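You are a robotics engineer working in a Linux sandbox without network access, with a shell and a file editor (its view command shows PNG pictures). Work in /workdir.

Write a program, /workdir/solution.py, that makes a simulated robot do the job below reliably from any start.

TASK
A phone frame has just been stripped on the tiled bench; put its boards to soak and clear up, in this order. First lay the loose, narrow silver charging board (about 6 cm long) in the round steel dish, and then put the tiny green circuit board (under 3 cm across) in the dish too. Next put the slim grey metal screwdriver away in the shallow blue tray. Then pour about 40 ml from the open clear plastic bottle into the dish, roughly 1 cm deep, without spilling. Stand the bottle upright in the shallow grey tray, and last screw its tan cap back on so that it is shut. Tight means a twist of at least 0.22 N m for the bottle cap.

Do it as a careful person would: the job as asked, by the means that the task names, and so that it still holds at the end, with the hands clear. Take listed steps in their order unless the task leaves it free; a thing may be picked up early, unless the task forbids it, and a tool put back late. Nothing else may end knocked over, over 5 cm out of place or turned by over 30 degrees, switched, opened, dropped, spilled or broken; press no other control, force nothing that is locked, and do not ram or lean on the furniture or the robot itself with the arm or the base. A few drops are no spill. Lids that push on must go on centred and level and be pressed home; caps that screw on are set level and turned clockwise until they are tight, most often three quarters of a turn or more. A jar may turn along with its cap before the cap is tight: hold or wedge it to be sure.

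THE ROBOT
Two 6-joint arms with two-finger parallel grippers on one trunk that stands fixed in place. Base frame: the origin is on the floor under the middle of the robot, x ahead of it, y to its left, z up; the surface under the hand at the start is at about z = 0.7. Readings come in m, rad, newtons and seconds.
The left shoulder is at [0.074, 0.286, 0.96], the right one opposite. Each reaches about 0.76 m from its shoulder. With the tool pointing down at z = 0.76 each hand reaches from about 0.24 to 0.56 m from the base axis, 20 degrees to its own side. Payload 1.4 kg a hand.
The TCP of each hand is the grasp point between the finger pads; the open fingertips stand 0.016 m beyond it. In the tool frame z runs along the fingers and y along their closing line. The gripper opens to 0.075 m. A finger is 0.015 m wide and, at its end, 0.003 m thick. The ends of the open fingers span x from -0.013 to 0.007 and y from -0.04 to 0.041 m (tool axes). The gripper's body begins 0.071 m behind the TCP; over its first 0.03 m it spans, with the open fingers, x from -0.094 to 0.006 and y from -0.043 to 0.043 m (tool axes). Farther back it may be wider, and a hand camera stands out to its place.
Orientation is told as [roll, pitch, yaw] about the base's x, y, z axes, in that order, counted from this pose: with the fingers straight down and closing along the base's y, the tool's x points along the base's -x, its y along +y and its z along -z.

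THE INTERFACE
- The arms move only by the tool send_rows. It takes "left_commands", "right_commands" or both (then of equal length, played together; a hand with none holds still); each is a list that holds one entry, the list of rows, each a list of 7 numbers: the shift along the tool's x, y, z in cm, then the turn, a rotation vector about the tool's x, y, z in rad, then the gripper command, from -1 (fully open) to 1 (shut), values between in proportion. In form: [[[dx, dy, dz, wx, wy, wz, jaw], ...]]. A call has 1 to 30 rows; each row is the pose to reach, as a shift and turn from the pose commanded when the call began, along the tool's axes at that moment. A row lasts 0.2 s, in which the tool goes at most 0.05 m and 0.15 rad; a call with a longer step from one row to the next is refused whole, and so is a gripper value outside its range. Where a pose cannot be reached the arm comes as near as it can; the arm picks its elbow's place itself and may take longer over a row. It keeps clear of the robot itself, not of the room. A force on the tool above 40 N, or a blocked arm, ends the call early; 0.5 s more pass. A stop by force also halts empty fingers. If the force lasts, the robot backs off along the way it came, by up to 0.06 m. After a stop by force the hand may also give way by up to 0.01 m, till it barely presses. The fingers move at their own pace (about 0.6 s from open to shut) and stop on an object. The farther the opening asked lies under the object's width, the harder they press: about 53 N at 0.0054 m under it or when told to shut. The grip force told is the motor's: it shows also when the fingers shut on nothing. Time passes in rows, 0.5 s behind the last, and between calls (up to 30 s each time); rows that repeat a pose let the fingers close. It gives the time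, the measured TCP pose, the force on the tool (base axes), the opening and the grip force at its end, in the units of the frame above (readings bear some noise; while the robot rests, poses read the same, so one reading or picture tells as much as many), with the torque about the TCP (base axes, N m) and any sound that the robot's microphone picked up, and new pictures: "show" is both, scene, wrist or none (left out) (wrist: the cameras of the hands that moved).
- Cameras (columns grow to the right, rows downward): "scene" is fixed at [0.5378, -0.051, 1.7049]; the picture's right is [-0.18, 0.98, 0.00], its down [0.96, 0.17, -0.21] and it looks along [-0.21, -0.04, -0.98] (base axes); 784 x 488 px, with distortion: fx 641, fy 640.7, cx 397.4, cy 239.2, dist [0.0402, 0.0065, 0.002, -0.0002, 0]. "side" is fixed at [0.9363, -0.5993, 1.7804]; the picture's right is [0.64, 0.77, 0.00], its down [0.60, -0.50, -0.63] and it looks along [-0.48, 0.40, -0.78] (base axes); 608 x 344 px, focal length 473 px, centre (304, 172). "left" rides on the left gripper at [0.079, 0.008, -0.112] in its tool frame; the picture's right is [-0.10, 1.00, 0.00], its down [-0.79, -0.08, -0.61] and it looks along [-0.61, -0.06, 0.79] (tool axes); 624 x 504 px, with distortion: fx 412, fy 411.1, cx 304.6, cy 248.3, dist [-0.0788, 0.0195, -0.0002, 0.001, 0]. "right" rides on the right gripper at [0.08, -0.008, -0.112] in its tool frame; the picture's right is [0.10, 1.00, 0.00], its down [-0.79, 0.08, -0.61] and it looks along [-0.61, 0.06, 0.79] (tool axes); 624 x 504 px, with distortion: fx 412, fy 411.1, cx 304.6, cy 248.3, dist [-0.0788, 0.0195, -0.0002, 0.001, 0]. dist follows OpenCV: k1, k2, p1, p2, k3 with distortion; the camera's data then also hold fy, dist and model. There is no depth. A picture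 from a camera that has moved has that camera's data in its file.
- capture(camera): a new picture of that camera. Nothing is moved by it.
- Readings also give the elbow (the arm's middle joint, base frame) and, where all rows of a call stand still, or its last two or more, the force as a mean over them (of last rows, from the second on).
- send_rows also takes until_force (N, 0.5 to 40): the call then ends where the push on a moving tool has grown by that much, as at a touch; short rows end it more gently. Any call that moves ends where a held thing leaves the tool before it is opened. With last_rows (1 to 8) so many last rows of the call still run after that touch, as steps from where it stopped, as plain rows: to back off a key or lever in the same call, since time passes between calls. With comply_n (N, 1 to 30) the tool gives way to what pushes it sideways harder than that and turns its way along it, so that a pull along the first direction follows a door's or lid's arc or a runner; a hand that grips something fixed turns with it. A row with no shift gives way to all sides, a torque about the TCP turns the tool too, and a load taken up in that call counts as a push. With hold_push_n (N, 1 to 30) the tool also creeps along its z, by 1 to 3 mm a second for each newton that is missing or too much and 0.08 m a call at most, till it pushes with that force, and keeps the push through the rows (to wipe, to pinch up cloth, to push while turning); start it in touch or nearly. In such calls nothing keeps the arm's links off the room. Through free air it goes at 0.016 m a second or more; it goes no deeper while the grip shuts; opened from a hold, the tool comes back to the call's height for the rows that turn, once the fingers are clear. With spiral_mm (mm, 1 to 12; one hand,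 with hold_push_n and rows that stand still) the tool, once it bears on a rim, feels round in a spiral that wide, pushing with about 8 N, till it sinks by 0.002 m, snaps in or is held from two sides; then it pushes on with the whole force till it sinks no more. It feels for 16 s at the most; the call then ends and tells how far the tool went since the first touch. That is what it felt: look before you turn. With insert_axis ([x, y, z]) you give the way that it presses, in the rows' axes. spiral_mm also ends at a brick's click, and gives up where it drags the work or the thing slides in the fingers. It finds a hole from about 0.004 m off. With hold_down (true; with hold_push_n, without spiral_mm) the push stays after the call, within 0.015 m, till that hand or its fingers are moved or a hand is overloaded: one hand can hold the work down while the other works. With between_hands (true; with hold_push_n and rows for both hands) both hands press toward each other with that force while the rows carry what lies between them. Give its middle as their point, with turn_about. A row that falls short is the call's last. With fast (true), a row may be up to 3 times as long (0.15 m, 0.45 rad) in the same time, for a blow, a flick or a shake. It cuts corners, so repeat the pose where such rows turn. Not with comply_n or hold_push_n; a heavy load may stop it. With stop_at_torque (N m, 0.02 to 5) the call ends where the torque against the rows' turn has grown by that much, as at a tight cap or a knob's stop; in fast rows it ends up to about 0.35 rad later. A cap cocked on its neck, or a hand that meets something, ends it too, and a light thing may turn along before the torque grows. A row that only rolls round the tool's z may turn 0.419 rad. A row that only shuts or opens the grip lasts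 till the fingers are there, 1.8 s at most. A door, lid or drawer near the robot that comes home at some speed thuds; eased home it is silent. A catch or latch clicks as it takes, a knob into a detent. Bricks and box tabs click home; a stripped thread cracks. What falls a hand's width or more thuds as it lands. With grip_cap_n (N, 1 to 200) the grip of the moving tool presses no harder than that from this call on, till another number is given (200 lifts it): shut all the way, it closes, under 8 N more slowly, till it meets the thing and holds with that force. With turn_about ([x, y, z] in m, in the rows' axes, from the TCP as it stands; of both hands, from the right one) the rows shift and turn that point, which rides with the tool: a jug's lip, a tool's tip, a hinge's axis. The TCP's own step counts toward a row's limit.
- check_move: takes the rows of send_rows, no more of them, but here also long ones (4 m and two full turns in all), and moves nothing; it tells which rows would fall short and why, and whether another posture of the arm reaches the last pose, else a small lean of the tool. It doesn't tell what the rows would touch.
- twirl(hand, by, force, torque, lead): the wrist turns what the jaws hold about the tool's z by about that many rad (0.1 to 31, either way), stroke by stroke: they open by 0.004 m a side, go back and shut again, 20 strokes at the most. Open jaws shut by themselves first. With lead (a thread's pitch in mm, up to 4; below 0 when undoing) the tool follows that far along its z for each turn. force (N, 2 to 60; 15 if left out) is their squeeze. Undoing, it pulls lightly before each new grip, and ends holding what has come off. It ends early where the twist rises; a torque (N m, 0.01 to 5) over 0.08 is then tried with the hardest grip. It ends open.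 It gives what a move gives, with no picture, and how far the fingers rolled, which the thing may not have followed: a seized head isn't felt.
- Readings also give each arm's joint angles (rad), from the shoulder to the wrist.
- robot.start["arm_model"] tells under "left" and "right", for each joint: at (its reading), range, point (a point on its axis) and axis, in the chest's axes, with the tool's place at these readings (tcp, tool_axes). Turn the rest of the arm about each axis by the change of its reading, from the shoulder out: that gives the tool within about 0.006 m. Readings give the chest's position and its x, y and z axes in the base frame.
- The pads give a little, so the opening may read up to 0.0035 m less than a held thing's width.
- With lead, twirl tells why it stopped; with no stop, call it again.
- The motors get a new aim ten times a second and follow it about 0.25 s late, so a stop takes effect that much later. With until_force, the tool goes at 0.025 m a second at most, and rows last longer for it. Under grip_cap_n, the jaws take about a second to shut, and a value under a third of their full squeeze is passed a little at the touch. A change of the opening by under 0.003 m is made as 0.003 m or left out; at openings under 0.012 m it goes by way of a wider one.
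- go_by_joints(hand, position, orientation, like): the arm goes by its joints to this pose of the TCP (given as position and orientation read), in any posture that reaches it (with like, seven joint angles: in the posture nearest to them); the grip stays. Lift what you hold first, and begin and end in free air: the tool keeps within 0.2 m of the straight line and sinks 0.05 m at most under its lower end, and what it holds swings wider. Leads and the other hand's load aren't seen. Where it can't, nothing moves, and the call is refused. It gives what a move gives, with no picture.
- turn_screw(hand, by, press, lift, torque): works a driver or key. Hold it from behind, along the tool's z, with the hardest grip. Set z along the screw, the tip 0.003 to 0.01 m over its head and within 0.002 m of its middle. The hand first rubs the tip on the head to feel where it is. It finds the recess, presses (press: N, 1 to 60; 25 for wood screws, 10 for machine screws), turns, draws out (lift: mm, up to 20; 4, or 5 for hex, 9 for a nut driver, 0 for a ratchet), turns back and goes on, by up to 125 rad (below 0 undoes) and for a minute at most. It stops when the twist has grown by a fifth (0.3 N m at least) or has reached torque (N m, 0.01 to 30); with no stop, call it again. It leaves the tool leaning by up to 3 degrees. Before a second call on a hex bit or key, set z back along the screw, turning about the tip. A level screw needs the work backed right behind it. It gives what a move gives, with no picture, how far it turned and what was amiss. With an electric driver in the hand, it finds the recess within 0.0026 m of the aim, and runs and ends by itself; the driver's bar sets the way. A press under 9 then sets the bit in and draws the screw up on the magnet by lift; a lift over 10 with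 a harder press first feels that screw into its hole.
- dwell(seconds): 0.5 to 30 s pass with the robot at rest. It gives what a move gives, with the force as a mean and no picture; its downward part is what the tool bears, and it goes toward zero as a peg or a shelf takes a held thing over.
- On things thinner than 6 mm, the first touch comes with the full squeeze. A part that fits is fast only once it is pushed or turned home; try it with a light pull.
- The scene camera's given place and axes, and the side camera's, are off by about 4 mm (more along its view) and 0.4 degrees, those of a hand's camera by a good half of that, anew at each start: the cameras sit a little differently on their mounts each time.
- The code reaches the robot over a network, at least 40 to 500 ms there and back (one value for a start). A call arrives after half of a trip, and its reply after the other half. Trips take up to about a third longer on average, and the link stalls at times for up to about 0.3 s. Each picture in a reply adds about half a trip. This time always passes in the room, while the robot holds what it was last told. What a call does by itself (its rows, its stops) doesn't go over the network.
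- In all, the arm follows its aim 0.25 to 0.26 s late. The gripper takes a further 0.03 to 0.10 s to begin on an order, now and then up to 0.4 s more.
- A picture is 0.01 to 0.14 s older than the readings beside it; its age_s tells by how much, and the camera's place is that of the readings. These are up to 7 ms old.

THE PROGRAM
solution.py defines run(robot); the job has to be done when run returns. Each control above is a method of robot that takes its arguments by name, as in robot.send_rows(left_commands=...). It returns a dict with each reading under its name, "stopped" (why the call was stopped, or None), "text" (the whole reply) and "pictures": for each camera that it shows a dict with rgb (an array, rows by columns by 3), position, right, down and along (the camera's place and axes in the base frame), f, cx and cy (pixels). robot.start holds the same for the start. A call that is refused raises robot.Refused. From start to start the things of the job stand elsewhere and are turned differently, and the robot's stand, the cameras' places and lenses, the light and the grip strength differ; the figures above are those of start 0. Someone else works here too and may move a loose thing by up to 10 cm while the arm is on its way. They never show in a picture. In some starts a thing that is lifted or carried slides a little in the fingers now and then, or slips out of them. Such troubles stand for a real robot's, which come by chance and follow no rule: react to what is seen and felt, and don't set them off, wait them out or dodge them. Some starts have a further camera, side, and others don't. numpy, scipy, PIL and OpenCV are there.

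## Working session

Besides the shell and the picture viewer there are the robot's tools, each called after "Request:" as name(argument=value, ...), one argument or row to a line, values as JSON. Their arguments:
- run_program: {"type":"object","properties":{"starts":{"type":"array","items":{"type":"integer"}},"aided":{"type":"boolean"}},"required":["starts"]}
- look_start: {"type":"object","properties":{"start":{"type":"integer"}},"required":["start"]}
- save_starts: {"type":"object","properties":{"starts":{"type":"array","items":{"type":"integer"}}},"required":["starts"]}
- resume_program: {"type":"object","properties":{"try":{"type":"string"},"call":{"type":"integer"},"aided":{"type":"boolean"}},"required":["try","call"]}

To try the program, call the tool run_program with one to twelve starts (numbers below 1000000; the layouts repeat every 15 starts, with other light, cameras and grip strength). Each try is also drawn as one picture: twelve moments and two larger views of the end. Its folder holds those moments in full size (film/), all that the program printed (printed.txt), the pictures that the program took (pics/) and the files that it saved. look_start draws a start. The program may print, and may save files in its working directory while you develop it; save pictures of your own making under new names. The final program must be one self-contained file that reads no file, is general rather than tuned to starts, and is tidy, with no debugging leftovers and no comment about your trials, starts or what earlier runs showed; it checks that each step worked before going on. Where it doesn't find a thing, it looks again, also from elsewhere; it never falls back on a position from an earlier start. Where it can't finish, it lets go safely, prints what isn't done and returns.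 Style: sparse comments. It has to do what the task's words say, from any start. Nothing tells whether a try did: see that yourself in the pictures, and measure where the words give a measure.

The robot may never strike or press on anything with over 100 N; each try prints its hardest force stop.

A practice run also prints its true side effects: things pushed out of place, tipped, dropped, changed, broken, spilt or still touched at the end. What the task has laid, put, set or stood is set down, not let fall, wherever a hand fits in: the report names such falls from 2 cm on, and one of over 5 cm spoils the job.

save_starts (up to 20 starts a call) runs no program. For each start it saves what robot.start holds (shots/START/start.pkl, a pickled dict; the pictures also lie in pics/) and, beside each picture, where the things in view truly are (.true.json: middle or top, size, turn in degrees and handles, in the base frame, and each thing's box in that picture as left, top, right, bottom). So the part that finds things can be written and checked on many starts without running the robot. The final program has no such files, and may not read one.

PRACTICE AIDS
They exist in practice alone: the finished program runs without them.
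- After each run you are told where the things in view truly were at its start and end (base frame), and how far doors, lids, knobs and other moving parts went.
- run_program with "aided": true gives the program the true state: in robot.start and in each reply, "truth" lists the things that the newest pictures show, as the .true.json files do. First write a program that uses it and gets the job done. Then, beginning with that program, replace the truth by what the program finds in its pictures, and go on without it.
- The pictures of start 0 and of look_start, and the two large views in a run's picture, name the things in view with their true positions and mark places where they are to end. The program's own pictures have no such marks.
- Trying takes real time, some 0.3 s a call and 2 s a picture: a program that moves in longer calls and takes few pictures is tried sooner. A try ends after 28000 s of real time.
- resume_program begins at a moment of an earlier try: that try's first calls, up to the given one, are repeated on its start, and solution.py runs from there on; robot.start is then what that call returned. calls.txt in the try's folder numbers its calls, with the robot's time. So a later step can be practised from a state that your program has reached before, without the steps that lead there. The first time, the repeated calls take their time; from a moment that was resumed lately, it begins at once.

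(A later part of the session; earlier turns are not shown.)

```bash
cd /workdir/dev; cat p_view.py | cut -c1-260; cat p_world.py
```

```text
def rounded(length, width, radius):
    arcs = np.linspace(0, np.pi / 2, 9) + np.arange(4)[:, None] * np.pi / 2
    corners = np.array([[1, 1], [-1, 1], [-1, -1], [1, -1]]) * [length / 2 - radius, width / 2 - radius]
    return (corners[:, None] + radius * heading(arcs)[..., :2]).reshape(-1, 2)


def disc(radius):
    return rounded(2 * radius, 2 * radius, radius)


def along(line, count):
    """Evenly spaced points of a polyline, and its directions there."""
    way = np.r_[0, np.cumsum(norm(np.diff(line, axis=0), axis=1) + 1e-9)]
    at = (np.arange(count) + 0.5) / count * way[-1]
    before, points, after = (np.column_stack([np.interp(at + d, way, c) for c in line.T]) for d in (-3e-4, 0, 3e-4))
    return points, (after - before) / norm(after - before, axis=1)[:, None]


class Shape:
    """An outline, the height at which it shows, and the turn after which it looks the same."""

    def __init__(self, outline, height, period, taper=None, tall=0.0, wall=0.0):
        self.outline, self.height, self.period = np.array(outline, float), height, rad(period)
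        self.taper, self.wall, self.top = taper, wall, max(height, tall)
        self.levels = np.array([0.1, 0.4, 0.7]) * tall if tall else [height]
        self.radius = norm(self.outline, axis=1).max()
        self.step = 0.003 if self.radius > 0.06 else 0.002 if tall else 0.0015
        self.half = int((self.radius + 0.016) / self.step)
        closed = np.c_[self.outline, np.zeros(len(self.outline))][np.r_[:len(self.outline), 0]]
        self.points, self.tangents = along(closed, int(np.clip(self.radius * 1600, 48, 100)))
        self.normals = np.cross(self.tangents, UP)

    @functools.cache
    def stamps(self, yaw):
        """Kernels that average over the outline's directions, its inside and its surroundings."""
        M, size = turn_about(UP, yaw)[:2].T, (2 * self.half + 1,) * 2
        rim, body = np.zeros(size, complex), np.zeros(size, np.uint8)
        points, normals, weights = self.points, self.normals, np.ones(len(self.points)) / len(self.points)
        length, width = self.outline.max(0)
        if length > 3 * width:
            # A slim thing's sides end with it, unlike a joint between tiles.
            x, y = grid(np.outer([-1, 1], length + np.linspace(0.004, 0.014, 8)), [-width, width])
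            points, normals = np.r_[points, np.c_[x, y, 0 * x]], np.r_[normals, heading(0 * x + np.pi / 2)]
            weights = np.r_[weights, 0 * x - 0.7 / len(x)]
        np.add.at(rim, tuple(np.int32(np.round(points @ M / self.step + self.half)).T), (normals @ M @ [1, 1j]) ** 2 * weights)
        cv2.fillPoly(body, [np.int32((self.outline @ M[:2] / self.step + self.half)[:, ::-1] * 16)], 1, shift=4)
        depth = (cv2.distanceTransform(body, cv2.DIST_L2, 5) - cv2.distanceTransform(1 - body, cv2.DIST_L2, 5)) * self.step
        inside, around = depth > min(0.004, depth.max() / 3), (depth < -0.005) & (depth > -0.014)
        return [np.float32(kernel) for kernel in (rim.real, rim.imag, inside / inside.sum(), around / around.sum())]


CHIP = [(12.6, -12.3), (14.2, 5.9), (10.8, 11.5), (-8.2, 12.3), (-13.4, 4.3), (-14.2, -1.3), (-8.4, -1.5), (-7.4, -7.7), (0.6, -11.3)]
DRIVER = [(-49.5, -4.2), (17, -4.2), (21.5, -2.8), (30.5, -2.2), (30.5, -0.8), (49.5, -0.8)]
BOTTLE = np.array([(35.1, 0, 50), (35.1, 0, 103), (28, 0, 118), (12.2, 0, 133), (12.2, 0, 156)]) / 1000
SHAPES = {
    "blue tray": Shape(rounded(0.1889, 0.1291, 0.012), 0.0234, 180, taper=0.0043, wall=0.007),
    "grey tray": Shape(rounded(0.1883, 0.1285, 0.012), 0.0234, 180, taper=0.0043, wall=0.007),
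    "phone": Shape(rounded(0.1494, 0.0717, 0.0096), 0.0044, 180, taper=0),
    "dish": Shape(disc(0.0433), 0.0318, 0, wall=0.007),
    "can": Shape(disc(0.027), 0.02, 0, tall=0.14),
    "bottle": Shape(disc(0.0355), 0.02, 0, tall=0.156),
    "chip": Shape(np.array(CHIP) / 1000, 0.001, 360),
    "cap": Shape(disc(0.016), 0.022, 0, taper=0),
    "charger": Shape(rounded(0.062, 0.016, 0.003), 0.002, 180),
    "screwdriver": Shape(np.array(DRIVER + [(x, -y) for x, y in DRIVER[::-1]]) / 1000, 0.004, 360),
}
#LOOKS
LOOKS = {
    "blue tray": (-2.6, dict(edge=1.5), dict(blue=4.5),
                  dict(blue=-1)),
    "grey tray": (-3.7, dict(edge=2.5, hard=2.6), dict(grey=3.9, dark=2.3, busy=-2.4),
                  dict(grey=-3.4)),
    "phone": (-3.6, dict(hard=4.7), dict(tan=-1.8, sharp=2.5),
              dict(grey=-5.5, tan=1.5, bright=-5.8)),
    "dish": (-4.2, dict(edge=1.7, hard=6.1), dict(tan=-3.3, dark=4.7, sharp=0.2),
             dict()),
    "can": (-7.0, dict(edge=3.9, hard=2.8), dict(grey=1.6, tan=1.4, red=2.8, sharp=4.2),
            dict(green=-2.3, busy=1.3, sharp=1.9)),
    "bottle": (-1.8, dict(edge=3.1, hard=3), dict(tan=-2.9, dark=-2.8, busy=3),
               dict(grey=-3.5, dark=-3.5, sharp=-1.2)),
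    "cap": (-3.7, dict(edge=5.1, hard=3.4), dict(busy=-2.9),
            dict()),
    "chip": (-4.3, dict(edge=2, hard=2), dict(grey=1.3, tan=-2.3, green=4, sharp=1.3),
             dict()),
    "charger": (-3.9, dict(hard=2.5), dict(grey=1.8, tan=-3.1, dark=-5.7, busy=4.5),
                dict(grey=-9.7, dark=-4.8)),
    "screwdriver": (-3.9, dict(hard=5.7), dict(grey=0.9, tan=-1.8),
                    dict(grey=-7.4, tan=-3.8, dark=-10.7, busy=5.8)),
}
#END


def ramp(value, low, high):
    return np.clip((value - low) / (high - low), 0, 1)


class View:
    """A picture as log brightness, blueness and greenness, with the pose of its camera."""

    MIX = np.array([[0.33, 0.34, 0.33], [-1, 0, 1], [-0.5, 1, -0.5]], np.float32)

    def __init__(self, picture):
        light = np.log(cv2.GaussianBlur(picture["rgb"].astype(np.float32), (0, 0), 0.7) + 10)
        self.image = light @ self.MIX.T
        self.free = np.ones(light.shape[:2], np.uint8)
        self.focus = np.array([picture["f"], picture.get("fy", picture["f"])])
        self.centre = np.array([picture["cx"], picture["cy"]])
        self.dist = np.array(picture.get("dist", np.zeros(5)))
        self.t = np.array(picture["position"], float)
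        self.R = nearest_rotation(np.column_stack([picture["right"], picture["down"], picture["along"]]))
        self.given, self.arm, self.matches = (self.t, self.R), None, []
        self.noise, self.spread = np.zeros(6), np.repeat([0.005, rad(0.45)], 3)
        cv2.rectangle(self.free, (0, 0), self.free.shape[::-1], 0, 7)
        self.place()

    def tint(self):
        """The bench's blueness and greenness in this picture."""
        pixels = self.project(np.moveaxis(np.mgrid[0.25:0.7:0.005, -0.45:0.45:0.005, BENCH:BENCH + 0.1], 0, -1)[:, :, 0])
        colours = self.sample(pixels)[self.shows(pixels)]
        colours = colours[colours[:, 1] <= np.percentile(colours[:, 1], 60)] if len(colours) else np.zeros((1, 3))
        return np.median(colours, 0) * np.float32([0, 1, 1])

    def place(self):
        self.t, self.R = self.given[0] + self.noise[:3], turn(self.noise[3:]) @ self.given[1]

    def project(self, points):
        c = (points - self.t) @ self.R
        x, y = np.moveaxis(np.clip(c[..., :2] / np.maximum(c[..., 2:], 1e-3), -1.3, 1.3), -1, 0)
        k1, k2, p1, p2, k3 = self.dist
        r = x * x + y * y
        scale = 1 + r * (k1 + r * (k2 + r * k3))
        bent = [x * scale + 2 * p1 * x * y + p2 * (r + 2 * x * x), y * scale + 2 * p2 * x * y + p1 * (r + 2 * y * y)]
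        return np.stack(bent, -1) * self.focus + self.centre

    def shows(self, pixels):
        return map_coordinates(self.free, [pixels[..., 1], pixels[..., 0]], order=0) > 0

    def sample(self, pixels, image=None):
        u = pixels.astype(np.float32)
        image = self.image if image is None else image
        return cv2.remap(image, u[..., 0], u[..., 1], cv2.INTER_LINEAR, borderMode=cv2.BORDER_REPLICATE)

    def cover(self, mask, points, margin, value=0):
        hull = cv2.convexHull(np.int32(np.round(self.project(points))))
        cv2.fillConvexPoly(mask, hull, value)
        return cv2.polylines(mask, [hull], True, 0, 2 * margin + 1)

    def slopes(self, points, shift):
        return (self.project(points + shift * 1e-4) - self.project(points)) / 1e-4

    def match(self, points, tangents, reach, polarity=None):
        """Which of the points have an edge within reach pixels, that edge's pixel, and its normal."""
        pixels, way = self.project(points), self.slopes(points, tangents)
        way /= norm(way, axis=1)[:, None] + 1e-9
        normals, steps = way[:, ::-1] * [1, -1], np.arange(-reach - 0.75, reach + 0.8, 0.25)
        lines = pixels[:, None] + steps[:, None] * normals[:, None]
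        profile = sum(self.sample(lines + side * way[:, None]) for side in (-1.5, 0, 1.5)) / 3
        change = profile[:, 6:] - profile[:, :-6]
        strength = norm(change, axis=2) if polarity is None else change @ polarity
        peak = np.pad((strength[:, 1:-1] >= strength[:, 2:]) & (strength[:, 1:-1] >= strength[:, :-2]), [(0, 0), (1, 1)])
        strength = strength * peak
        best = (strength * np.exp(-0.5 * (steps[3:-3] / reach) ** 2)).argmax(1)
        rows = np.arange(len(points))
        good = (strength[rows, best] > 0.03) & self.shows(pixels) & self.shows(lines[rows, best + 3])
        return good, lines[rows, best + 3][good], normals[good]

    def misfit(self, points, pixels, normals):
        """Distances to matched edges in pixels, and their change for a shift of the points."""
        gain = np.stack([(self.slopes(points, axis) * normals).sum(1) for axis in np.eye(3)], 1)
        return ((self.project(points) - pixels) * normals).sum(1), gain

    def without(self, things):
        """The usable pixels, less these things; a tray's floor stays."""
        free = self.free.copy()
        for thing in things:
            shape = thing.shape
            rims = [thing.carry(shape.points + UP * z) for z in (0, shape.top)]
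            if ((np.vstack(rims) - self.t) @ self.R[:, 2]).min() < 0.01:
                continue
            clear = np.ones_like(free)
            self.cover(clear, np.vstack(rims), 3)
            if "tray" in thing.name:
                inner = [thing.carry(shape.points - shape.normals * 0.008 + UP * z) for z in (0, shape.top)]
                clear |= np.bitwise_and(*[self.cover(np.zeros_like(free), rim, 1, 1) for rim in inner])
            free &= clear
        return free

    def cues(self, low, high, z, step, free):
        """Cue maps of the level plane at height z, rows along x and columns along y."""
        x, y = np.meshgrid(*(np.arange(a, b, step) for a, b in zip(low, high)), indexing="ij")
        pixels = self.project(np.dstack([x, y, np.full(x.shape, z)]))
        seen = self.sample(pixels, free) > 0
        if seen.sum() < 200:
            return None
        zoom = np.median(norm(np.diff(pixels, axis=1), axis=2)[seen[:, 1:]])
        plan = self.sample(pixels, cv2.GaussianBlur(self.image, (0, 0), max(zoom * 0.4, 0.1)))
        light, blue, green = np.moveaxis(plan - self.tint, 2, 0)
        slope = (cv2.Sobel(plan, -1, 0, 1) + 1j * cv2.Sobel(plan, -1, 1, 0)) / 8
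        edge = slope[..., 0] ** 2 + 0.5 * slope[..., 1] ** 2 + slope[..., 2] ** 2
        grain = 9 * np.median(abs(edge[seen]))
        faint, sharp = (edge / (abs(edge) + max(min(grain, 0.03 ** 2), least ** 2)) for least in (0.014, 0.05))
        level = np.uint8(np.clip(np.where(seen, light, np.median(light[seen])) * 45, 0, 255))
        light = light - cv2.medianBlur(level, int(0.025 / step) * 2 + 1) / 45
        maps = dict(blue=ramp(blue, 0.6, 1.0), grey=ramp(blue, 0.05, 0.2) - ramp(blue, 0.6, 1.0), tan=ramp(-blue, 0, 0.12),
                    green=ramp(green, 0.03, 0.14) * ramp(-blue, -0.6, -0.4), red=ramp(-green, 0.2, 0.4),
                    dark=ramp(-light, 0.08, 0.5), bright=ramp(light, 0.05, 0.3), busy=abs(faint), sharp=abs(sharp),
                    hidden=0 * light, edge=faint, hard=sharp)
        return {name: np.where(seen, m, name == "hidden") for name, m in maps.items()}, np.dstack([x, y])

    def scores(self, name, low, high, free):
        """For each place in the box, how well the thing fits there, and its pose."""
        shape, (bias, rim, inside, around) = SHAPES[name], LOOKS[name]
        pad, layers = shape.half * shape.step, 0
        for z in shape.levels:
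            found = self.cues(np.subtract(low, pad), np.add(high, pad), BENCH + z, shape.step, free)
            if found is None:
                return np.array([-9.0]), np.zeros((1, 3))
            maps, places = found
            edge, *areas = (sum(weight * maps[cue] for cue, weight in cues.items()) + 0 * maps["busy"] for cues in (rim, inside, around))
            layers += np.float32([edge.real, edge.imag, *areas]) / len(shape.levels)
        best, yaws = np.full(places.shape[:2], -99.0), np.zeros(places.shape[:2])
        for yaw in np.linspace(0, shape.period, int(shape.period * shape.radius / shape.step / 2.6) + 1, endpoint=False):
            score = sum(cv2.filter2D(layer, -1, kernel) for layer, kernel in zip(layers, shape.stamps(yaw)))
            yaws[score > best], best = yaw, np.maximum(score, best)
        core = np.s_[shape.half:-shape.half, shape.half:-shape.half]
        return best[core].ravel() + bias, np.dstack([places, yaws])[core].reshape(-1, 3)


FINGER_EDGE = np.array([[-32.5, -0.5, -25], [-5.9, -0.5, 12.5], [6.5, -0.5, 12.5], [6.5, 2, 12.5], [6.5, 6.6, -13.6], [6.5, 19.9, -45]]) / 1000
FINGER_BULK = np.vstack([FINGER_EDGE, [[-0.056, 0, -0.058], [0.0065, 0.024, -0.058]]])


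def finger(points, side, width):
    return (points + [0, width / 2, 0]) * [1, side, 1]


class HandView(View):
    """A picture from a hand's camera, placed by the arm's calibration."""

    def __init__(self, picture, arm):
        self.q, self.play, self.width = arm.q, arm.play, arm.width
        super().__init__(picture)
        self.arm, self.spread = arm, np.repeat([0.0004, rad(0.06)], 3)
        self.place()
        for side in (-1, 1):
            self.cover(self.free, self.tcp + finger(FINGER_BULK, side, self.width) @ self.axes.T, 6)
        self.free[int(0.73 * len(self.free)):] = 0

    def place(self):
        arm = self.arm
        if arm:
            p, R, A, P = arm.forward(self.q + arm.error(self.q, self.play))
            holder = R @ turn(arm.twist)
            eye, self.axes = holder @ arm.eye, turn(self.noise[3:]) @ holder
            self.t, self.R = p + eye + arm.shift + self.noise[:3], self.axes @ arm.lens
            self.tcp = self.t - self.axes @ arm.eye
            joints, zero = np.vstack([np.cross(A, p + eye - P).T, A.T]), np.zeros((3, 6))
            self.moves = np.hstack([joints - np.vstack([arm.home, zero]), joints * arm.load(self.q),
                                    np.vstack([np.cross(R.T, eye).T, R]), np.eye(6, 3)])


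def prism(points, half, corner=0.0, wall=0.0):
    """Signed distance to a centred upright box with rounded corners, hollow if it has a wall."""
    corner = min(corner, *half[:2])
    x, y, z = np.moveaxis(abs(points) - half + [corner, corner, 0], -1, 0)
    side = np.hypot(np.maximum(x, 0), np.maximum(y, 0)) + np.minimum(np.maximum(x, y), 0) - corner
    side = abs(side + wall / 2) - wall / 2 if wall else side
    return np.hypot(np.maximum(side, 0), np.maximum(z, 0)) + np.minimum(np.maximum(side, z), 0)


def flanks(profile, eye):
    """The outline of an upright body of revolution as seen from eye, and its tangents."""
    r, _, z = gaussian_filter1d(along(profile, 800)[0], 5, axis=0, mode="nearest").T
    slope = np.gradient(r) / np.gradient(z)
    cos = (r - (z - eye[2]) * slope) / np.hypot(*eye[:2])
    r, z, slope, cos = np.array([r, z, slope, cos])[:, np.logical_and.accumulate(abs(cos) < 0.95)]
    points, tangents = [], []
    for side in (-1, 1):
        out = heading(bearing(eye) + side * np.arccos(cos))
        line = out * r[:, None] + UP * z[:, None]
        even = KDTree(line).query(along(line, 70)[0])[1]
        points.append(line[even])
        tangents.append(np.cross(out - UP * slope[:, None], line - eye)[even])
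    return np.vstack(points), np.vstack(tangents)


class Thing:
    def __init__(self, name, pose, floor=BENCH):
        self.name, self.shape, self.pose, self.floor = name, SHAPES[name], np.array(pose, float), floor

    @property
    def foot(self):
        return np.r_[self.pose[:2], self.floor]

    def distance(self, points):
        shape = self.shape
        local = (points - self.foot) @ turn_about(UP, self.pose[2])
        return prism(local, [*shape.outline.max(0), shape.top], 0.01 if shape.period else shape.radius, shape.wall)

    def carry(self, points):
        return points @ turn_about(UP, self.pose[2]).T + self.foot

    def edge(self, eye):
        """The outline seen from eye, in the thing's own frame, and its tangents in the room."""
        shape, M = self.shape, turn_about(UP, self.pose[2])
        if self.name == "bottle":
            points, tangents = flanks(BOTTLE, eye - self.foot)
            return points @ M, tangents
        points = shape.points + UP * shape.height
        if shape.taper is not None:
            wall = shape.normals - UP * shape.taper / shape.height
            faces = (((eye - self.foot) @ M - points) * wall).sum(1) > 0
            points = points - np.outer(faces, UP * shape.height) - faces[:, None] * shape.normals * shape.taper
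        return points, shape.tangents @ M.T


def match_things(view, things, reach):
    view.matches = []
    for thing in things:
        points, tangents = thing.edge(view.t)
        good, pixels, normals = view.match(thing.carry(points), tangents, reach)
        if good.sum() >= 12:
            view.matches.append((thing, points[good], pixels, normals))


def refine(views, thing, reaches, rise=1e-5):
    """Slide the thing, and lift it by about rise, till its outline lies on edges; tells how many points do."""
    moved, pull = np.zeros(4), np.array([0.02, 0.02, rise, 0.3]) ** -2.0
    for reach in np.repeat(reaches, 2):
        rows = [np.zeros((0, 5))]
        for view in views:
            match_things(view, [thing], reach)
            for _, points, *seen in view.matches:
                miss, gain = view.misfit(thing.carry(points), *seen)
                rows.append(np.c_[miss, gain, np.cross(thing.carry(points) - thing.foot, gain)[:, 2]])
        miss, J = np.vstack(rows)[:, 0], np.vstack(rows)[:, 1:]
        weight = 0.25 / ((reach / 5) ** 2 + miss ** 2)
        step = np.linalg.solve(np.diag(pull) + J.T * weight @ J, -pull * moved - J.T @ (weight * miss))
        moved, thing.pose, thing.floor = moved + step, thing.pose + step[[0, 1, 3]], thing.floor + step[2]
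    return (abs(miss) < 1).sum()


def agreement(view):
    """How many matched edge points of the view the model explains, and their share."""
    misses = [view.misfit(thing.carry(points), *seen)[0] for thing, points, *seen in view.matches]
    close = abs(np.concatenate(misses + [[9]])) < 1
    return close.sum(), close.mean()


def fit_mount(arm, views):
    """Move the hand's camera till the fingers lie where its pictures, laid over each other, show them."""
    arm.eye, view = arm.told_eye, copy.copy(views[0])
    view.image, view.free = np.mean([each.image for each in views], 0), np.ones_like(view.free)
    edges = [along(finger(FINGER_EDGE, side, view.width)[::side], 50) for side in (-1, 1)]
    points, tangents = (np.vstack(part) @ view.axes.T for part in zip(*edges))
    for reach in (16, 16, 12, 8, 5, 3, 3):
        view.place()
        good, pixels, normals = view.match(view.tcp + points, tangents, reach, np.array([1.0, 0, 0]))
        miss, gain = view.misfit(view.tcp + points[good], pixels, normals)
        weight = 1 / np.hypot(miss, reach / 2)
        arm.eye = arm.eye + np.linalg.lstsq(gain * weight[:, None], miss * weight, rcond=None)[0] @ view.axes
    for each in views:
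        each.place()


def aim_roughly(view, things, span):
    """Turn the view's camera, by up to span, so that the things' outlines fall on edges."""
    edges = [thing.edge(view.t) for thing in things]
    points = np.vstack([thing.carry(edge[0]) for thing, edge in zip(things, edges)])
    way = view.slopes(points, np.vstack([edge[1] for edge in edges])) @ [1, 1j]
    slope = cv2.Sobel(view.image, -1, 1, 0) + 1j * cv2.Sobel(view.image, -1, 0, 1)
    edge = (slope ** 2).sum(2)
    edge = edge / (abs(edge) + max(25 * np.median(abs(edge)), 0.03)) * view.free
    edge = cv2.GaussianBlur(np.float32(np.dstack([edge.real, edge.imag])), (0, 0), 2.5)
    edge[[0, -1]], edge[:, [0, -1]] = 0, 0
    facing, best = -np.conj(way / (abs(way) + 1e-9)) ** 2, (-np.inf, None)
    tilts = np.array(list(itertools.product(np.arange(-span, span, rad(0.35)), repeat=2)))
    for roll in np.arange(-span, span + 1e-3, rad(1)):
        rolled = view.t + (points - view.t) @ turn(view.R[:, 2] * roll)
        flow = [view.slopes(rolled, np.cross(rolled - view.t, axis)) for axis in view.R.T[:2]]
        found = view.sample(view.project(rolled) + np.tensordot(tilts, flow, 1), edge)
        fit = found[..., 0] @ facing.real - found[..., 1] @ facing.imag
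        best = max(best, (fit.max(), tuple(view.R @ [*tilts[fit.argmax()], roll])))
    view.noise[3:] += best[1]
    view.place()


def adjust(views, things, arms=(), scale=0.5, rounds=3):
    """Fit the things' poses, the arms' faults and each view's own error to the matched edges."""
    blocks = [(thing, thing.pose, thing.pose.copy(), np.array([0.02, 0.02, 0.3])) for thing in things]
    blocks += [(arm, arm.faults, arm.USUAL_FAULTS, arm.FAULT_SPREAD) for arm in arms] + [(view, view.noise, 0, view.spread) for view in views]
    ends = np.cumsum([len(block[1]) for block in blocks])
    columns = {id(block[0]): np.arange(end - len(block[1]), end) for block, end in zip(blocks, ends)}
    for _ in range(rounds):
        pull = np.concatenate([spread ** -2.0 for *_, spread in blocks])
        for view in views:
            pull[columns[id(view)]] /= 1 + np.mean((view.noise / view.spread) ** 2) / 4
        H, g = np.diag(pull), pull * np.concatenate([value - mean for _, value, mean, _ in blocks])
        for view in views:
            for thing, points, pixels, normals in view.matches:
                points = thing.carry(points)
                miss, gain = view.misfit(points, pixels, normals)
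                camera = -np.hstack([gain, np.cross(points - view.t, gain)])
                parts = [(view, camera), (thing, np.c_[gain[:, :2], np.cross(points - thing.foot, gain)[:, 2]])]
                parts += [(view.arm, camera @ view.moves)] if view.arm else []
                at, J = (np.hstack(part) for part in zip(*[(columns[id(owner)], J) for owner, J in parts if id(owner) in columns]))
                weight = 0.25 / (scale ** 2 + miss ** 2)
                H[np.ix_(at, at)] += J.T @ (J * weight[:, None])
                g[at] += J.T @ (weight * miss)
        step = np.linalg.solve(H, -g)
        for owner, value, *_ in blocks:
            value += step[columns[id(owner)]]
        for view in views:
            view.place()
    return H
```

```bash
cd /workdir/dev; cat p_plan.py p_eyes.py
```

```text
@functools.cache
def hand_balls(width):
    """Balls (x, y, z, radius) that cover the hand, in the tool's frame."""
    balls = [(0.079, 0, -0.112, 0.027), (0.035, 0, -0.125, 0.025)] + [(-0.044, 0, z, 0.04) for z in (-0.13, -0.18, -0.23)]
    balls += [(x, y, -0.083, 0.017) for x in np.linspace(-0.083, -0.005, 4) for y in np.linspace(-0.045, 0.045, 4)]
    for z, r in ((0.0145, 0.0015), (0.005, 0.002), (-0.005, 0.003), (-0.016, 0.004), (-0.03, 0.007), (-0.048, 0.01)):
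        spine = np.linspace(0.76 * z - 0.016 + r, 0.0065 - r, 3)
        balls += [(x, side * (width / 2 + r), z, r) for x in spine for side in (-1, 1)]
    return np.array(balls)


def balls_of(arm):
    return np.vstack([hand_balls(round(arm.width, 3)), *([arm.hold.balls] if arm.hold else [])])


class Hold:
    """A thing in the hand, with its frame given in the tool's."""

    def __init__(self, thing, p, R):
        self.name, shape = thing.name, thing.shape
        yaw = thing.pose[2] if shape.period else bearing(R[:, 1]) - np.pi / 2
        self.foot, self.axes = (thing.foot - p) @ R, R.T @ turn_about(UP, yaw)
        rings = np.vstack([shape.points[::4] + UP * z for z in np.linspace(0, shape.top, int(shape.top / 0.025) + 1)])
        self.balls = np.c_[self.foot + rings @ self.axes.T, np.zeros(len(rings))]

    def tool(self, foot, axes):
        R = axes @ self.axes.T
        return foot - R @ self.foot, R


# Centre, half size and corner radius of the robot's crossbar and shoulders, and of what bounds its work space.
BODY = [((0, 0, 0.833), (0.166, 0.6, 0.027), 0), *[((0.06, y, 0.9), (0.065, 0.065, 0.135), 0.065) for y in (-0.3, 0.3)]]
BOUNDS = [((1.15, 0, 1.23), (0.5, 1, 0.3), 0), ((0.5, 1.03, 1), (1, 0.5, 1), 0)]
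HOVER = UP * 0.05
GAZE = np.array([-0.37, 0, 0.93])


class Room:
    """Where the things are, and how the arms get round them."""

    def __init__(self, robot):
        self.robot, self.arms = robot, [Arm(robot, hand) for hand in HANDS]
        self.things, self.parked, self.claims = {}, set(), {}
        self.berth, self.apart = 0.04, 0.025
        self.random = np.random.default_rng(0)

    def other(self, arm):
        return self.arms[arm is self.arms[0]]

    def distance_to(self, arm, points, postures=None):
        """How far the points are from the arm, its hand and its load, wherever it is or is about to be."""
        q, balls = np.array(postures or [arm.q, *self.claims.get(arm, [])]), balls_of(arm)
        p, R, _, P = arm.forward(q + arm.error(q))
        links = np.linspace(P[:, 1:4], P[:, 2:5], 8, axis=1).reshape(len(q), -1, 3)
        centres = np.hstack([p[:, None] + balls[:, :3] @ flip(R), links]).reshape(-1, 3) + arm.shift
        gaps, nearest = KDTree(centres).query(points)
        return gaps - np.tile(np.r_[balls[:, 3], [0.04] * links.shape[1]], len(q))[nearest]

    def clearance(self, arm, q, balls, skip=(), sink=0.0):
        """The least gap between the balls and anything; fingers and load may come nearer to the bench by sink."""
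        centres, as_read = (p[..., None, :] + balls[:, :3] @ flip(R) for p, R in (arm.pose(q), arm.forward(q)[:2]))
        gaps = [centres[..., 2] - BENCH + sink * (balls[:, 3] < 0.012)]
        gaps += [prism(points - centre, *size) for points, boxes in ((as_read, BODY), (centres, BOUNDS)) for centre, *size in boxes]
        gaps += [thing.distance(centres) for name, thing in self.things.items() if name not in skip]
        if self.other(arm) not in self.parked:
            gaps.append(self.distance_to(self.other(arm), centres) - self.apart)
        return (np.min(gaps, 0) - balls[:, 3]).min(-1)

    def strain(self, arm, p, R, balls, skip=(), shifts=(0 * HOVER, HOVER / 2, HOVER)):
        """A cost for each pose and its shifts that grows without bound near a joint's limit or an obstacle."""
        joints, margins = zip(*[arm.reach(p + shift, R) for shift in shifts])
        margin, gap = np.min(margins, 0) - 0.02, np.zeros(len(p))
        if margin.max() > 0:
            gap[margin > 0] = np.min([self.clearance(arm, q[margin > 0], balls, skip, 0.03) for q in joints], 0)
        return np.where(gap > 0, 0.04 / (abs(margin) + 0.01) + 0.004 / (abs(gap) + 0.0005), np.inf)

    def route(self, arm, goal, skip=()):
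        """Two waypoints that lead clear of everything; a load stays low, near upright and over the bench."""
        balls, best = balls_of(arm), np.linspace(arm.q, goal, 4)
        for spread in (0, 0.15, 0.4, 0.25, 0.1, *[0.8, 0.4, 0.2, 0.1, 0.05] * 3):
            noise = self.random.normal(size=(50 if spread else 1, 4, 6)) * np.array([[0], [1], [1], [0]])
            ways = best + noise * np.linspace(0, spread, len(noise))[:, None, None]
            q = np.linspace(ways[:, :-1], ways[:, 1:], 12, axis=2).reshape(len(ways), -1, 6)
            p, R = arm.pose(q)
            gap = self.clearance(arm, q, balls, skip)
            wanted = np.min([gap[:, [end]] + 0.3 * norm(p - p[:, [end]], axis=2) for end in (0, -1)], 0).clip(max=self.berth)
            lack = np.maximum(wanted - gap, 0).max(1) + np.maximum(min(0.04, arm.slack(best).min()) - arm.slack(ways).min(1), 0)
            cost = 200 * lack + norm(np.diff(ways, axis=1), axis=2).sum(1)
            if arm.hold:
                upright, ahead = (R @ arm.hold.axes)[..., 2, 2], p[..., 0]
                cost += 10 * p[..., 2].mean(1)
                for value, slack in ((upright, 0.1), (ahead, 0)):
                    cost += 30 * np.maximum(value[:, [0, -1]].min(1) - slack - value.min(1), 0)
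            best, lack = ways[cost.argmin()], lack[cost.argmin()]
            if lack < 0.001 and spread < 0.2:
                break
        if lack > self.berth / 2:
            raise Trouble(f"there is no clear way for the {arm.hand} arm")
        return best[1:]

    def go(self, arm, p, R, skip=()):
        if not self.claims:
            self.park([self.other(arm)])
        self.parked.discard(arm)
        arm.glide(self.route(arm, arm.solve(p, R), skip), 0.6 if arm.hold else 1)

    def park(self, arms):
        self.claims = {}
        for arm in arms:
            if arm not in self.parked:
                lean = np.arccos(-arm.hold.axes[2, 2]) if arm.hold else 0.0
                p = arm.base + [0.19 + 0.2 * np.sin(lean), 0.1 * np.sign(arm.base[1]), 1]
                arm.glide(self.route(arm, arm.solve(p, tool_axes(0.0, lean))), 0.6 if arm.hold else 1)
                self.parked.add(arm)

    def lookouts(self, arm, points, nearest=0.2):
        """Random clear poses of the hand, and which of the points its camera sees from each."""
        aims, spread = self.random.choice(points, 1500), self.random.uniform
        yaw, (roll, side, lean) = bearing(aims - arm.base), rad(spread([-90, -20, -25], [90, 20, 55], (len(aims), 3))).T
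        R = turn(heading(yaw) * side[:, None]) @ turn(heading(yaw - np.pi / 2) * lean[:, None]) @ tool_axes(yaw + roll)
        p = aims - R @ arm.eye - R @ GAZE * spread(nearest, 0.38, (len(aims), 1))
        q, margin = arm.reach(p, R)
        good = (margin > 0.12) & (self.clearance(arm, q, hand_balls(FULL_OPENING)) > self.berth + 0.01)
        p, R = p[good], R[good]
        x, y, z = np.moveaxis((points - (p + R @ arm.eye)[:, None]) @ R @ arm.lens, 2, 0)
        return p, R, (abs(x) < 0.65 * z) & (y > -0.52 * z) & (y < 0.12 * z) & (z < 0.45)


LANDMARKS = ("blue tray", "grey tray", "phone", "dish")
AREA = np.array([[0.17, -0.48], [0.78, 0.56]])


class Eyes(Room):
    """Finds the things, and learns from them how the arms truly stand."""

    def __init__(self, robot):
        super().__init__(robot)
        self.scene = self.latest = self.before = None
        self.lifted, self.finished, self.mistakes = set(), set(), []

    def shoot(self, arm):
        return HandView(self.robot.capture(camera=arm.hand)["pictures"][arm.hand], arm)

    def overhead(self):
        view = View(self.robot.capture(camera="scene")["pictures"]["scene"])
        view.noise[:] = self.scene.noise if self.scene else 0
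        view.place()
        return view

    def detect(self, view, name, near=None, span=0.03):
        """The thing at its best fit in the view, near a place or anywhere; None if nothing fits."""
        low, high = AREA if near is None else near[:2] + np.array([[-span], [span]])
        larger = [self.things[other] for other in itertools.takewhile(name.__ne__, SHAPES) if other in self.things]
        scores, poses = view.scores(name, low, high, view.without(larger))
        for other, place in self.mistakes:
            scores[(other == name) & (view.arm is None) & (norm(poses[:, :2] - place, axis=1) < 0.02)] = -9
        return Thing(name, poses[scores.argmax()]) if scores.max() > -0.3 else None

    def survey(self):
        """Clear the overhead camera's sight and bring all things' places up to date."""
        self.park(self.arms)
        view = self.latest = self.overhead()
        for name in SHAPES:
            if name in self.finished or any(arm.hold and arm.hold.name == name for arm in self.arms):
                continue
            old = self.things.pop(name, None)
            new = old and self.detect(view, name, old.foot, 0.012) or self.detect(view, name)
            if new and name in LANDMARKS:
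                refine([view], new, (4, 3, 2))
            if new:
                self.things[name] = old if old and norm(new.foot - old.foot) < 0.004 else new
        self.scene = self.scene or view

    def find(self, name):
        if name not in self.things:
            raise Trouble(f"the {name} is not to be seen")

    def need(self, *names):
        self.survey()
        for name in names:
            self.find(name)

    def calibrate(self):
        """Picture the large things from very different postures and fit each arm's faults to them."""
        marks = [self.things[name] for name in LANDMARKS if name in self.things]
        if len(marks) < 2:
            raise Trouble("too few things are in sight to check the arms against")
        points, views = np.vstack([mark.carry(mark.shape.points) for mark in marks]), [self.scene]
        match_things(self.scene, marks, 2.5)
        for arm in self.arms:
            self.berth, own, first = 0.04, [], HandView(self.robot.start["pictures"][arm.hand], arm)
            self.park([self.other(arm)])
            for count in range(12):
                p, R, seen = self.lookouts(arm, points, 0.3 if len(own) < 3 else 0.18)
                q = arm.reach(p, R)[0]
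                novelty = np.min([norm((q - view.q) * [1.5, 1.5, 1.5, 1, 1, 0.6], axis=1) for view in own] or [1], 0)
                k = (novelty * np.minimum(seen.sum(1), 110 if own else 400)).argmax()
                self.go(arm, p[k], R[k])
                view = self.shoot(arm)
                fit_mount(arm, [view, first, *own])
                if self.register(view, marks, rad(3 if own else 8)):
                    own.append(view)
                    for slack in (10, 0.1):
                        view.spread = view.spread * slack
                        adjust(views + own, marks, self.arms, scale=1 if slack > 1 else 0.5)
                self.berth = 0.04 if len(own) < 3 else 0.02
                if len(own) == 8:
                    break
            if len(own) < 5:
                raise Trouble(f"the {arm.hand} hand's camera does not agree with the overhead one")
            views += own
            for _ in range(2):
                for view in views:
                    match_things(view, marks, 2.5)
                adjust(views, marks, self.arms)
        self.berth = 0.015

    @staticmethod
    def register(view, marks, span):
        aim_roughly(view, marks, span)
        spread, view.spread = view.spread, np.repeat([0.015, 0.06], 3)
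        for reach in (12, 8, 5, 3):
            match_things(view, marks, reach)
            adjust([view], [], scale=reach / 5)
        view.spread, (count, share) = spread, agreement(view)
        return count > 40 and share > 0.5

    def look(self, arm, name):
        """Find a thing again from close by, as the hand sees it."""
        view, old = self.shoot(arm), self.things.pop(name)
        new = self.detect(view, name, old.foot) or self.detect(view, name, old.foot, 0.13)
        if not new:
            self.mistakes.append((name, old.pose[:2]))
            raise Trouble(f"the {name} is not where it was seen")
        refine([view], new, (6, 4, 2.5))
        self.things[name] = new
        return new
```

```bash
cd /workdir/dev; cat p_job.py
```

```text
# Spots to pinch a thing at are x, y, heading in degrees, width and cost. The chip is too thin for a leaning hand,
# and the fingers stop just under its width, since a harder pinch can shoot it away.
Grip = collections.namedtuple("Grip", "opening shut force leans spots")
LEANS = range(-32, 44, 4)
GRIPS = {"charger": Grip(0.034, 0, 25, LEANS, [(0, 0, 0, 0.016, 0)]),
         "chip": Grip(0.043, 0.0185, 200, [0], [(0.011, 0, angle, 0.0235, abs(angle + 7) / 20) for angle in (-13, -7, -1)]),
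         "screwdriver": Grip(0.028, 0, 25, LEANS, [(-0.002, 0, 0, 0.008, 0)]),
         "cap": Grip(0.054, 0, 25, [0], [(0, 0, angle, 0.032, 0) for angle in range(0, 180, 20)])}
FLOORS = {"dish": 0.004, "blue tray": 0.002, "grey tray": 0.002}
CARRY = UP * 0.04


class Tidier(Eyes):
    """Carries small things to where they belong."""

    def places(self, arm, name, home):
        """Foot, yaw, tilt and cost of each way to lay the thing in its home."""
        box = self.things[home]
        spots = [np.linspace(-0.03, 0.03, 3) * (home != "dish")] * 2
        x, y, yaw, tilt = grid(*map(np.unique, spots), rad(np.arange(0, 360, 10)), rad(range(-30, 31, 10) if name == "chip" else [0]))
        lift = FLOORS[home] + 0.0015 + (name == "chip") * (0.005 + 0.014 * abs(tilt))
        return box.carry(np.c_[x, y, lift]), yaw, tilt, 10 * np.hypot(x, y) + 2 * tilt ** 2

    def waysides(self, home):
        """Free spots among the things, from which the arm nearer to the home could take over."""
        things, goal = list(self.things.values()), self.things[home].foot
        feet = self.random.dirichlet([0.3] * len(things), 400) @ [thing.foot for thing in things] * [1, 1, 0] + UP * BENCH
        feet = feet[np.all([thing.distance(feet) > 0.04 for thing in things], 0) & (norm(feet - goal, axis=1) < 0.25)][:40]
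        spot, yaw = grid(range(len(feet)), rad(np.arange(0, 360, 20)))
        way = feet[spot] - min((arm.base + UP * BENCH for arm in self.arms), key=lambda base: norm(base - goal))
        return feet[spot] + UP * 0.0015, yaw, 0 * yaw, 20 * abs(norm(way, axis=1) - 0.36) + abs(np.sin(yaw - bearing(way)))

    def choose_place(self, arm, hold, width, feet, yaw, tilt, cost):
        p, R = hold.tool(feet, turn_about(UP, yaw) @ turn_about(hold.axes[1], tilt))
        balls = np.vstack([hand_balls(round(width + 0.009, 3)), hold.balls])
        cost = cost + self.strain(arm, p, R, balls, [hold.name], [0, CARRY / 2, CARRY])
        cost = cost + 0.1 * norm(arm.reach(p, R)[0] - arm.q, axis=1)
        return cost.min(), p[cost.argmin()], R[cost.argmin()]

    def choose_grip(self, thing, places):
        """The cost, arm, tool pose and width of the easiest pinch from which one of the places is in reach."""
        grip = GRIPS[thing.name]
        kind, half_turn, lean = grid(range(len(grip.spots)), [0, np.pi], rad(grip.leans))
        x, y, angle, width, extra = np.array(grip.spots)[kind].T
        R = tool_axes(thing.pose[2] + rad(angle) + half_turn, lean)
        p, best = thing.carry(np.c_[x, y, 0 * x]) - fingertips(R, lean), (np.inf,)
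        for arm, goals in zip(self.arms, places):
            cost = self.strain(arm, p, R, hand_balls(grip.opening), [thing.name]) + 4 * lean ** 2 + extra
            cost += 0.3 * norm(arm.reach(p + HOVER, R)[0] - arm.q, axis=1)
            for k in np.argsort(cost):
                if cost[k] < best[0]:
                    total = cost[k] + self.choose_place(arm, Hold(thing, p[k], R[k]), width[k], *goals)[0]
                    best = (total, arm, p[k], R[k], width[k]) if total < best[0] else best
        return best

    def best_grip(self, thing, home):
        best = self.choose_grip(thing, [self.places(arm, thing.name, home) for arm in self.arms])
        if len(best) == 1:
            cost, *rest = self.choose_grip(thing, [self.waysides(home)] * 2)
            return cost + 5, *rest
        return best

    def drag(self, name, home):
        """Slide a thing that no hand can pinch to a better spot, under the closed fingertips."""
        thing, ways = self.things[name], []
        others = [other for other in self.things.values() if other is not thing]
        for shift in heading(rad(np.arange(0, 360, 30))) * 0.05:
            swept = np.linspace(0, shift, 6)[:, None] + thing.carry(thing.shape.points)
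            gaps = np.min([other.distance(swept) for other in others], (0, 2))
            if gaps.min() >= min(gaps[0], 0.005):
                cost = self.best_grip(Thing(name, thing.pose + shift, thing.floor), home)[0]
                ways.append((min(cost, 20) + 20 * norm(thing.foot + shift - self.things[home].foot) - 20 * gaps[-1], shift))
        shift = min(ways, key=lambda way: way[0], default=(0, UP * 0))[1]
        yaw, lean = grid(rad(np.arange(0, 360, 15)), rad(LEANS))
        R = tool_axes(yaw, lean)
        p = thing.foot + UP * thing.shape.top - fingertips(R, lean)
        costs = [self.strain(arm, p, R, hand_balls(0), [name], [0, HOVER, shift, shift + HOVER]) + lean ** 2 for arm in self.arms]
        side, k = divmod(cheapest(np.ravel(costs), f"no hand can get at the {name}"), len(p))
        arm, p, R = self.arms[side], p[k], R[k]
        arm.jaw = -0.2
        self.go(arm, p + HOVER, R)
        p = p - thing.foot + self.look(arm, name).foot
        arm.grip(0, grip_cap_n=15)
        arm.land(p, R, 3)
        arm.line(p + shift - UP * 0.002, R, step=0.004, push=3)
        arm.line(p + shift + HOVER, R, step=0.006)

    def pick(self, name, home):
        """The arm that has picked the thing up; None if it had to be dragged first."""
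        grip = GRIPS[name]
        for looks in range(5):
            _, *best = self.best_grip(self.things[name], home)
            if not best:
                return self.drag(name, home)
            arm, p, R, width = best
            if looks and arm.is_near(p + HOVER, R):
                break
            arm.jaw = 1 - 2 * grip.opening / FULL_OPENING
            self.go(arm, p + HOVER, R)
            self.look(arm, name)
        else:
            raise Trouble(f"the {name} does not hold still")
        arm.land(p, R, 3)
        arm.grip(grip.shut, rows=5, grip_cap_n=grip.force)
        if abs(arm.width - width) > 0.0035 or arm.value("grasp_force") < 6:
            raise Trouble(f"the {name} is not between the fingers")
        arm.hold = Hold(self.things.pop(name), p, R)
        self.lifted.add(name)
        arm.line(p + CARRY, R, step=0.006)
        return arm

    def fetch(self, name, home):
        """The arm that holds the thing and reaches its home; None if it has only been brought nearer."""
        arm = self.holder()
        if not arm:
            self.find(name)
            arm = self.pick(name, home)
        if not arm or np.isfinite(self.choose_place(arm, arm.hold, arm.width, *self.places(arm, name, home))[0]):
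            return arm
        cost, p, R = self.choose_place(arm, arm.hold, arm.width, *self.waysides(home))
        cheapest(cost, f"there is no place in reach for the {name}")
        self.go(arm, p + CARRY, R)
        self.set_down(arm, p, R)

    def put(self, arm, home):
        for looks in range(5):
            cost, p, R = self.choose_place(arm, arm.hold, arm.width, *self.places(arm, arm.hold.name, home))
            cheapest(cost, f"the {home} is out of reach")
            if looks and arm.is_near(p + CARRY, R):
                return self.set_down(arm, p, R)
            self.go(arm, p + CARRY, R)
            self.look(arm, home)
        raise Trouble(f"the {home} does not hold still")

    def set_down(self, arm, p, R):
        arm.settle(p + UP * 0.032, R, 0.0015, 3)
        arm.line(p, R, step=0.005)
        arm.grip(max(arm.width + 0.012, 0.019))
        arm.hold = None
        arm.line(p + HOVER, R, step=0.008)

    def holder(self):
        return next((arm for arm in self.arms if arm.hold), None)

    def recover(self):
        """After a mishap: let empty fingers open, and draw back from the bench and the bottle."""
        for arm in self.arms:
            if arm in self.parked:
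                continue
            if not arm.holds:
                arm.hold = None
                with contextlib.suppress(Trouble):
                    arm.grip(min(arm.width + 0.012, FULL_OPENING), grip_cap_n=200)
            back = CARRY if arm.hold else -0.045 * arm.pose()[1][:, 2]
            for shift in (back, back, CARRY, [0.02, 0, 0], CARRY):
                (p, R), bottle = arm.pose(), self.things.get("bottle")
                if p[2] < BENCH + 0.045 or bottle and bottle.distance(p) < 0.035:
                    with contextlib.suppress(Trouble):
                        arm.line(p + shift, R, step=0.008)

    def persist(self, step, *arguments, tries=10):
        """Repeat a step till it reports success."""
        for _ in range(tries):
            try:
                if step(*arguments):
                    return
            except Trouble as trouble:
                print(f"Trying again: {trouble}.")
                self.recover()
        raise Trouble("it would not work after several tries")

    def stow(self, name, home):
        """One try at getting the thing into its home; tells whether it is seen to lie there."""
        if not self.holder():
            self.need(home)
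            if name not in self.lifted:
                self.before = self.interior(home)
            elif changed_area(self.before, self.interior(home)) > 0.25 * cv2.contourArea(np.float32(SHAPES[name].outline)):
                self.finished.add(name)
                self.things.pop(name, None)
                return True
        if arm := self.fetch(name, home):
            self.put(arm, home)

    def interior(self, home):
        """The floor of a dish or tray in the last overhead picture, in cells of a millimetre."""
        box = self.things[home]
        half = box.shape.outline.max(0) - 0.01
        x, y = np.meshgrid(*(np.arange(-size, size, 0.001) for size in half))
        cells = self.latest.sample(self.latest.project(box.carry(np.dstack([x, y, 0 * x + 0.005]))))
        return cells * (bool(box.shape.period) | (np.hypot(x, y) < half[0]))[..., None]


def changed_area(before, after):
    change = cv2.GaussianBlur(norm(after - before - np.median(after - before, (0, 1)), axis=2), (0, 0), 1.5)
    return (change > 0.12).sum() * 1e-6


def fingertips(R, lean):
    """The way from the TCP to where the leaning fingertips touch the bench."""
    return R[..., 0] * np.clip(0.02 * lean, -0.004, 0.004)[:, None] + R[..., 2] * 0.016
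```

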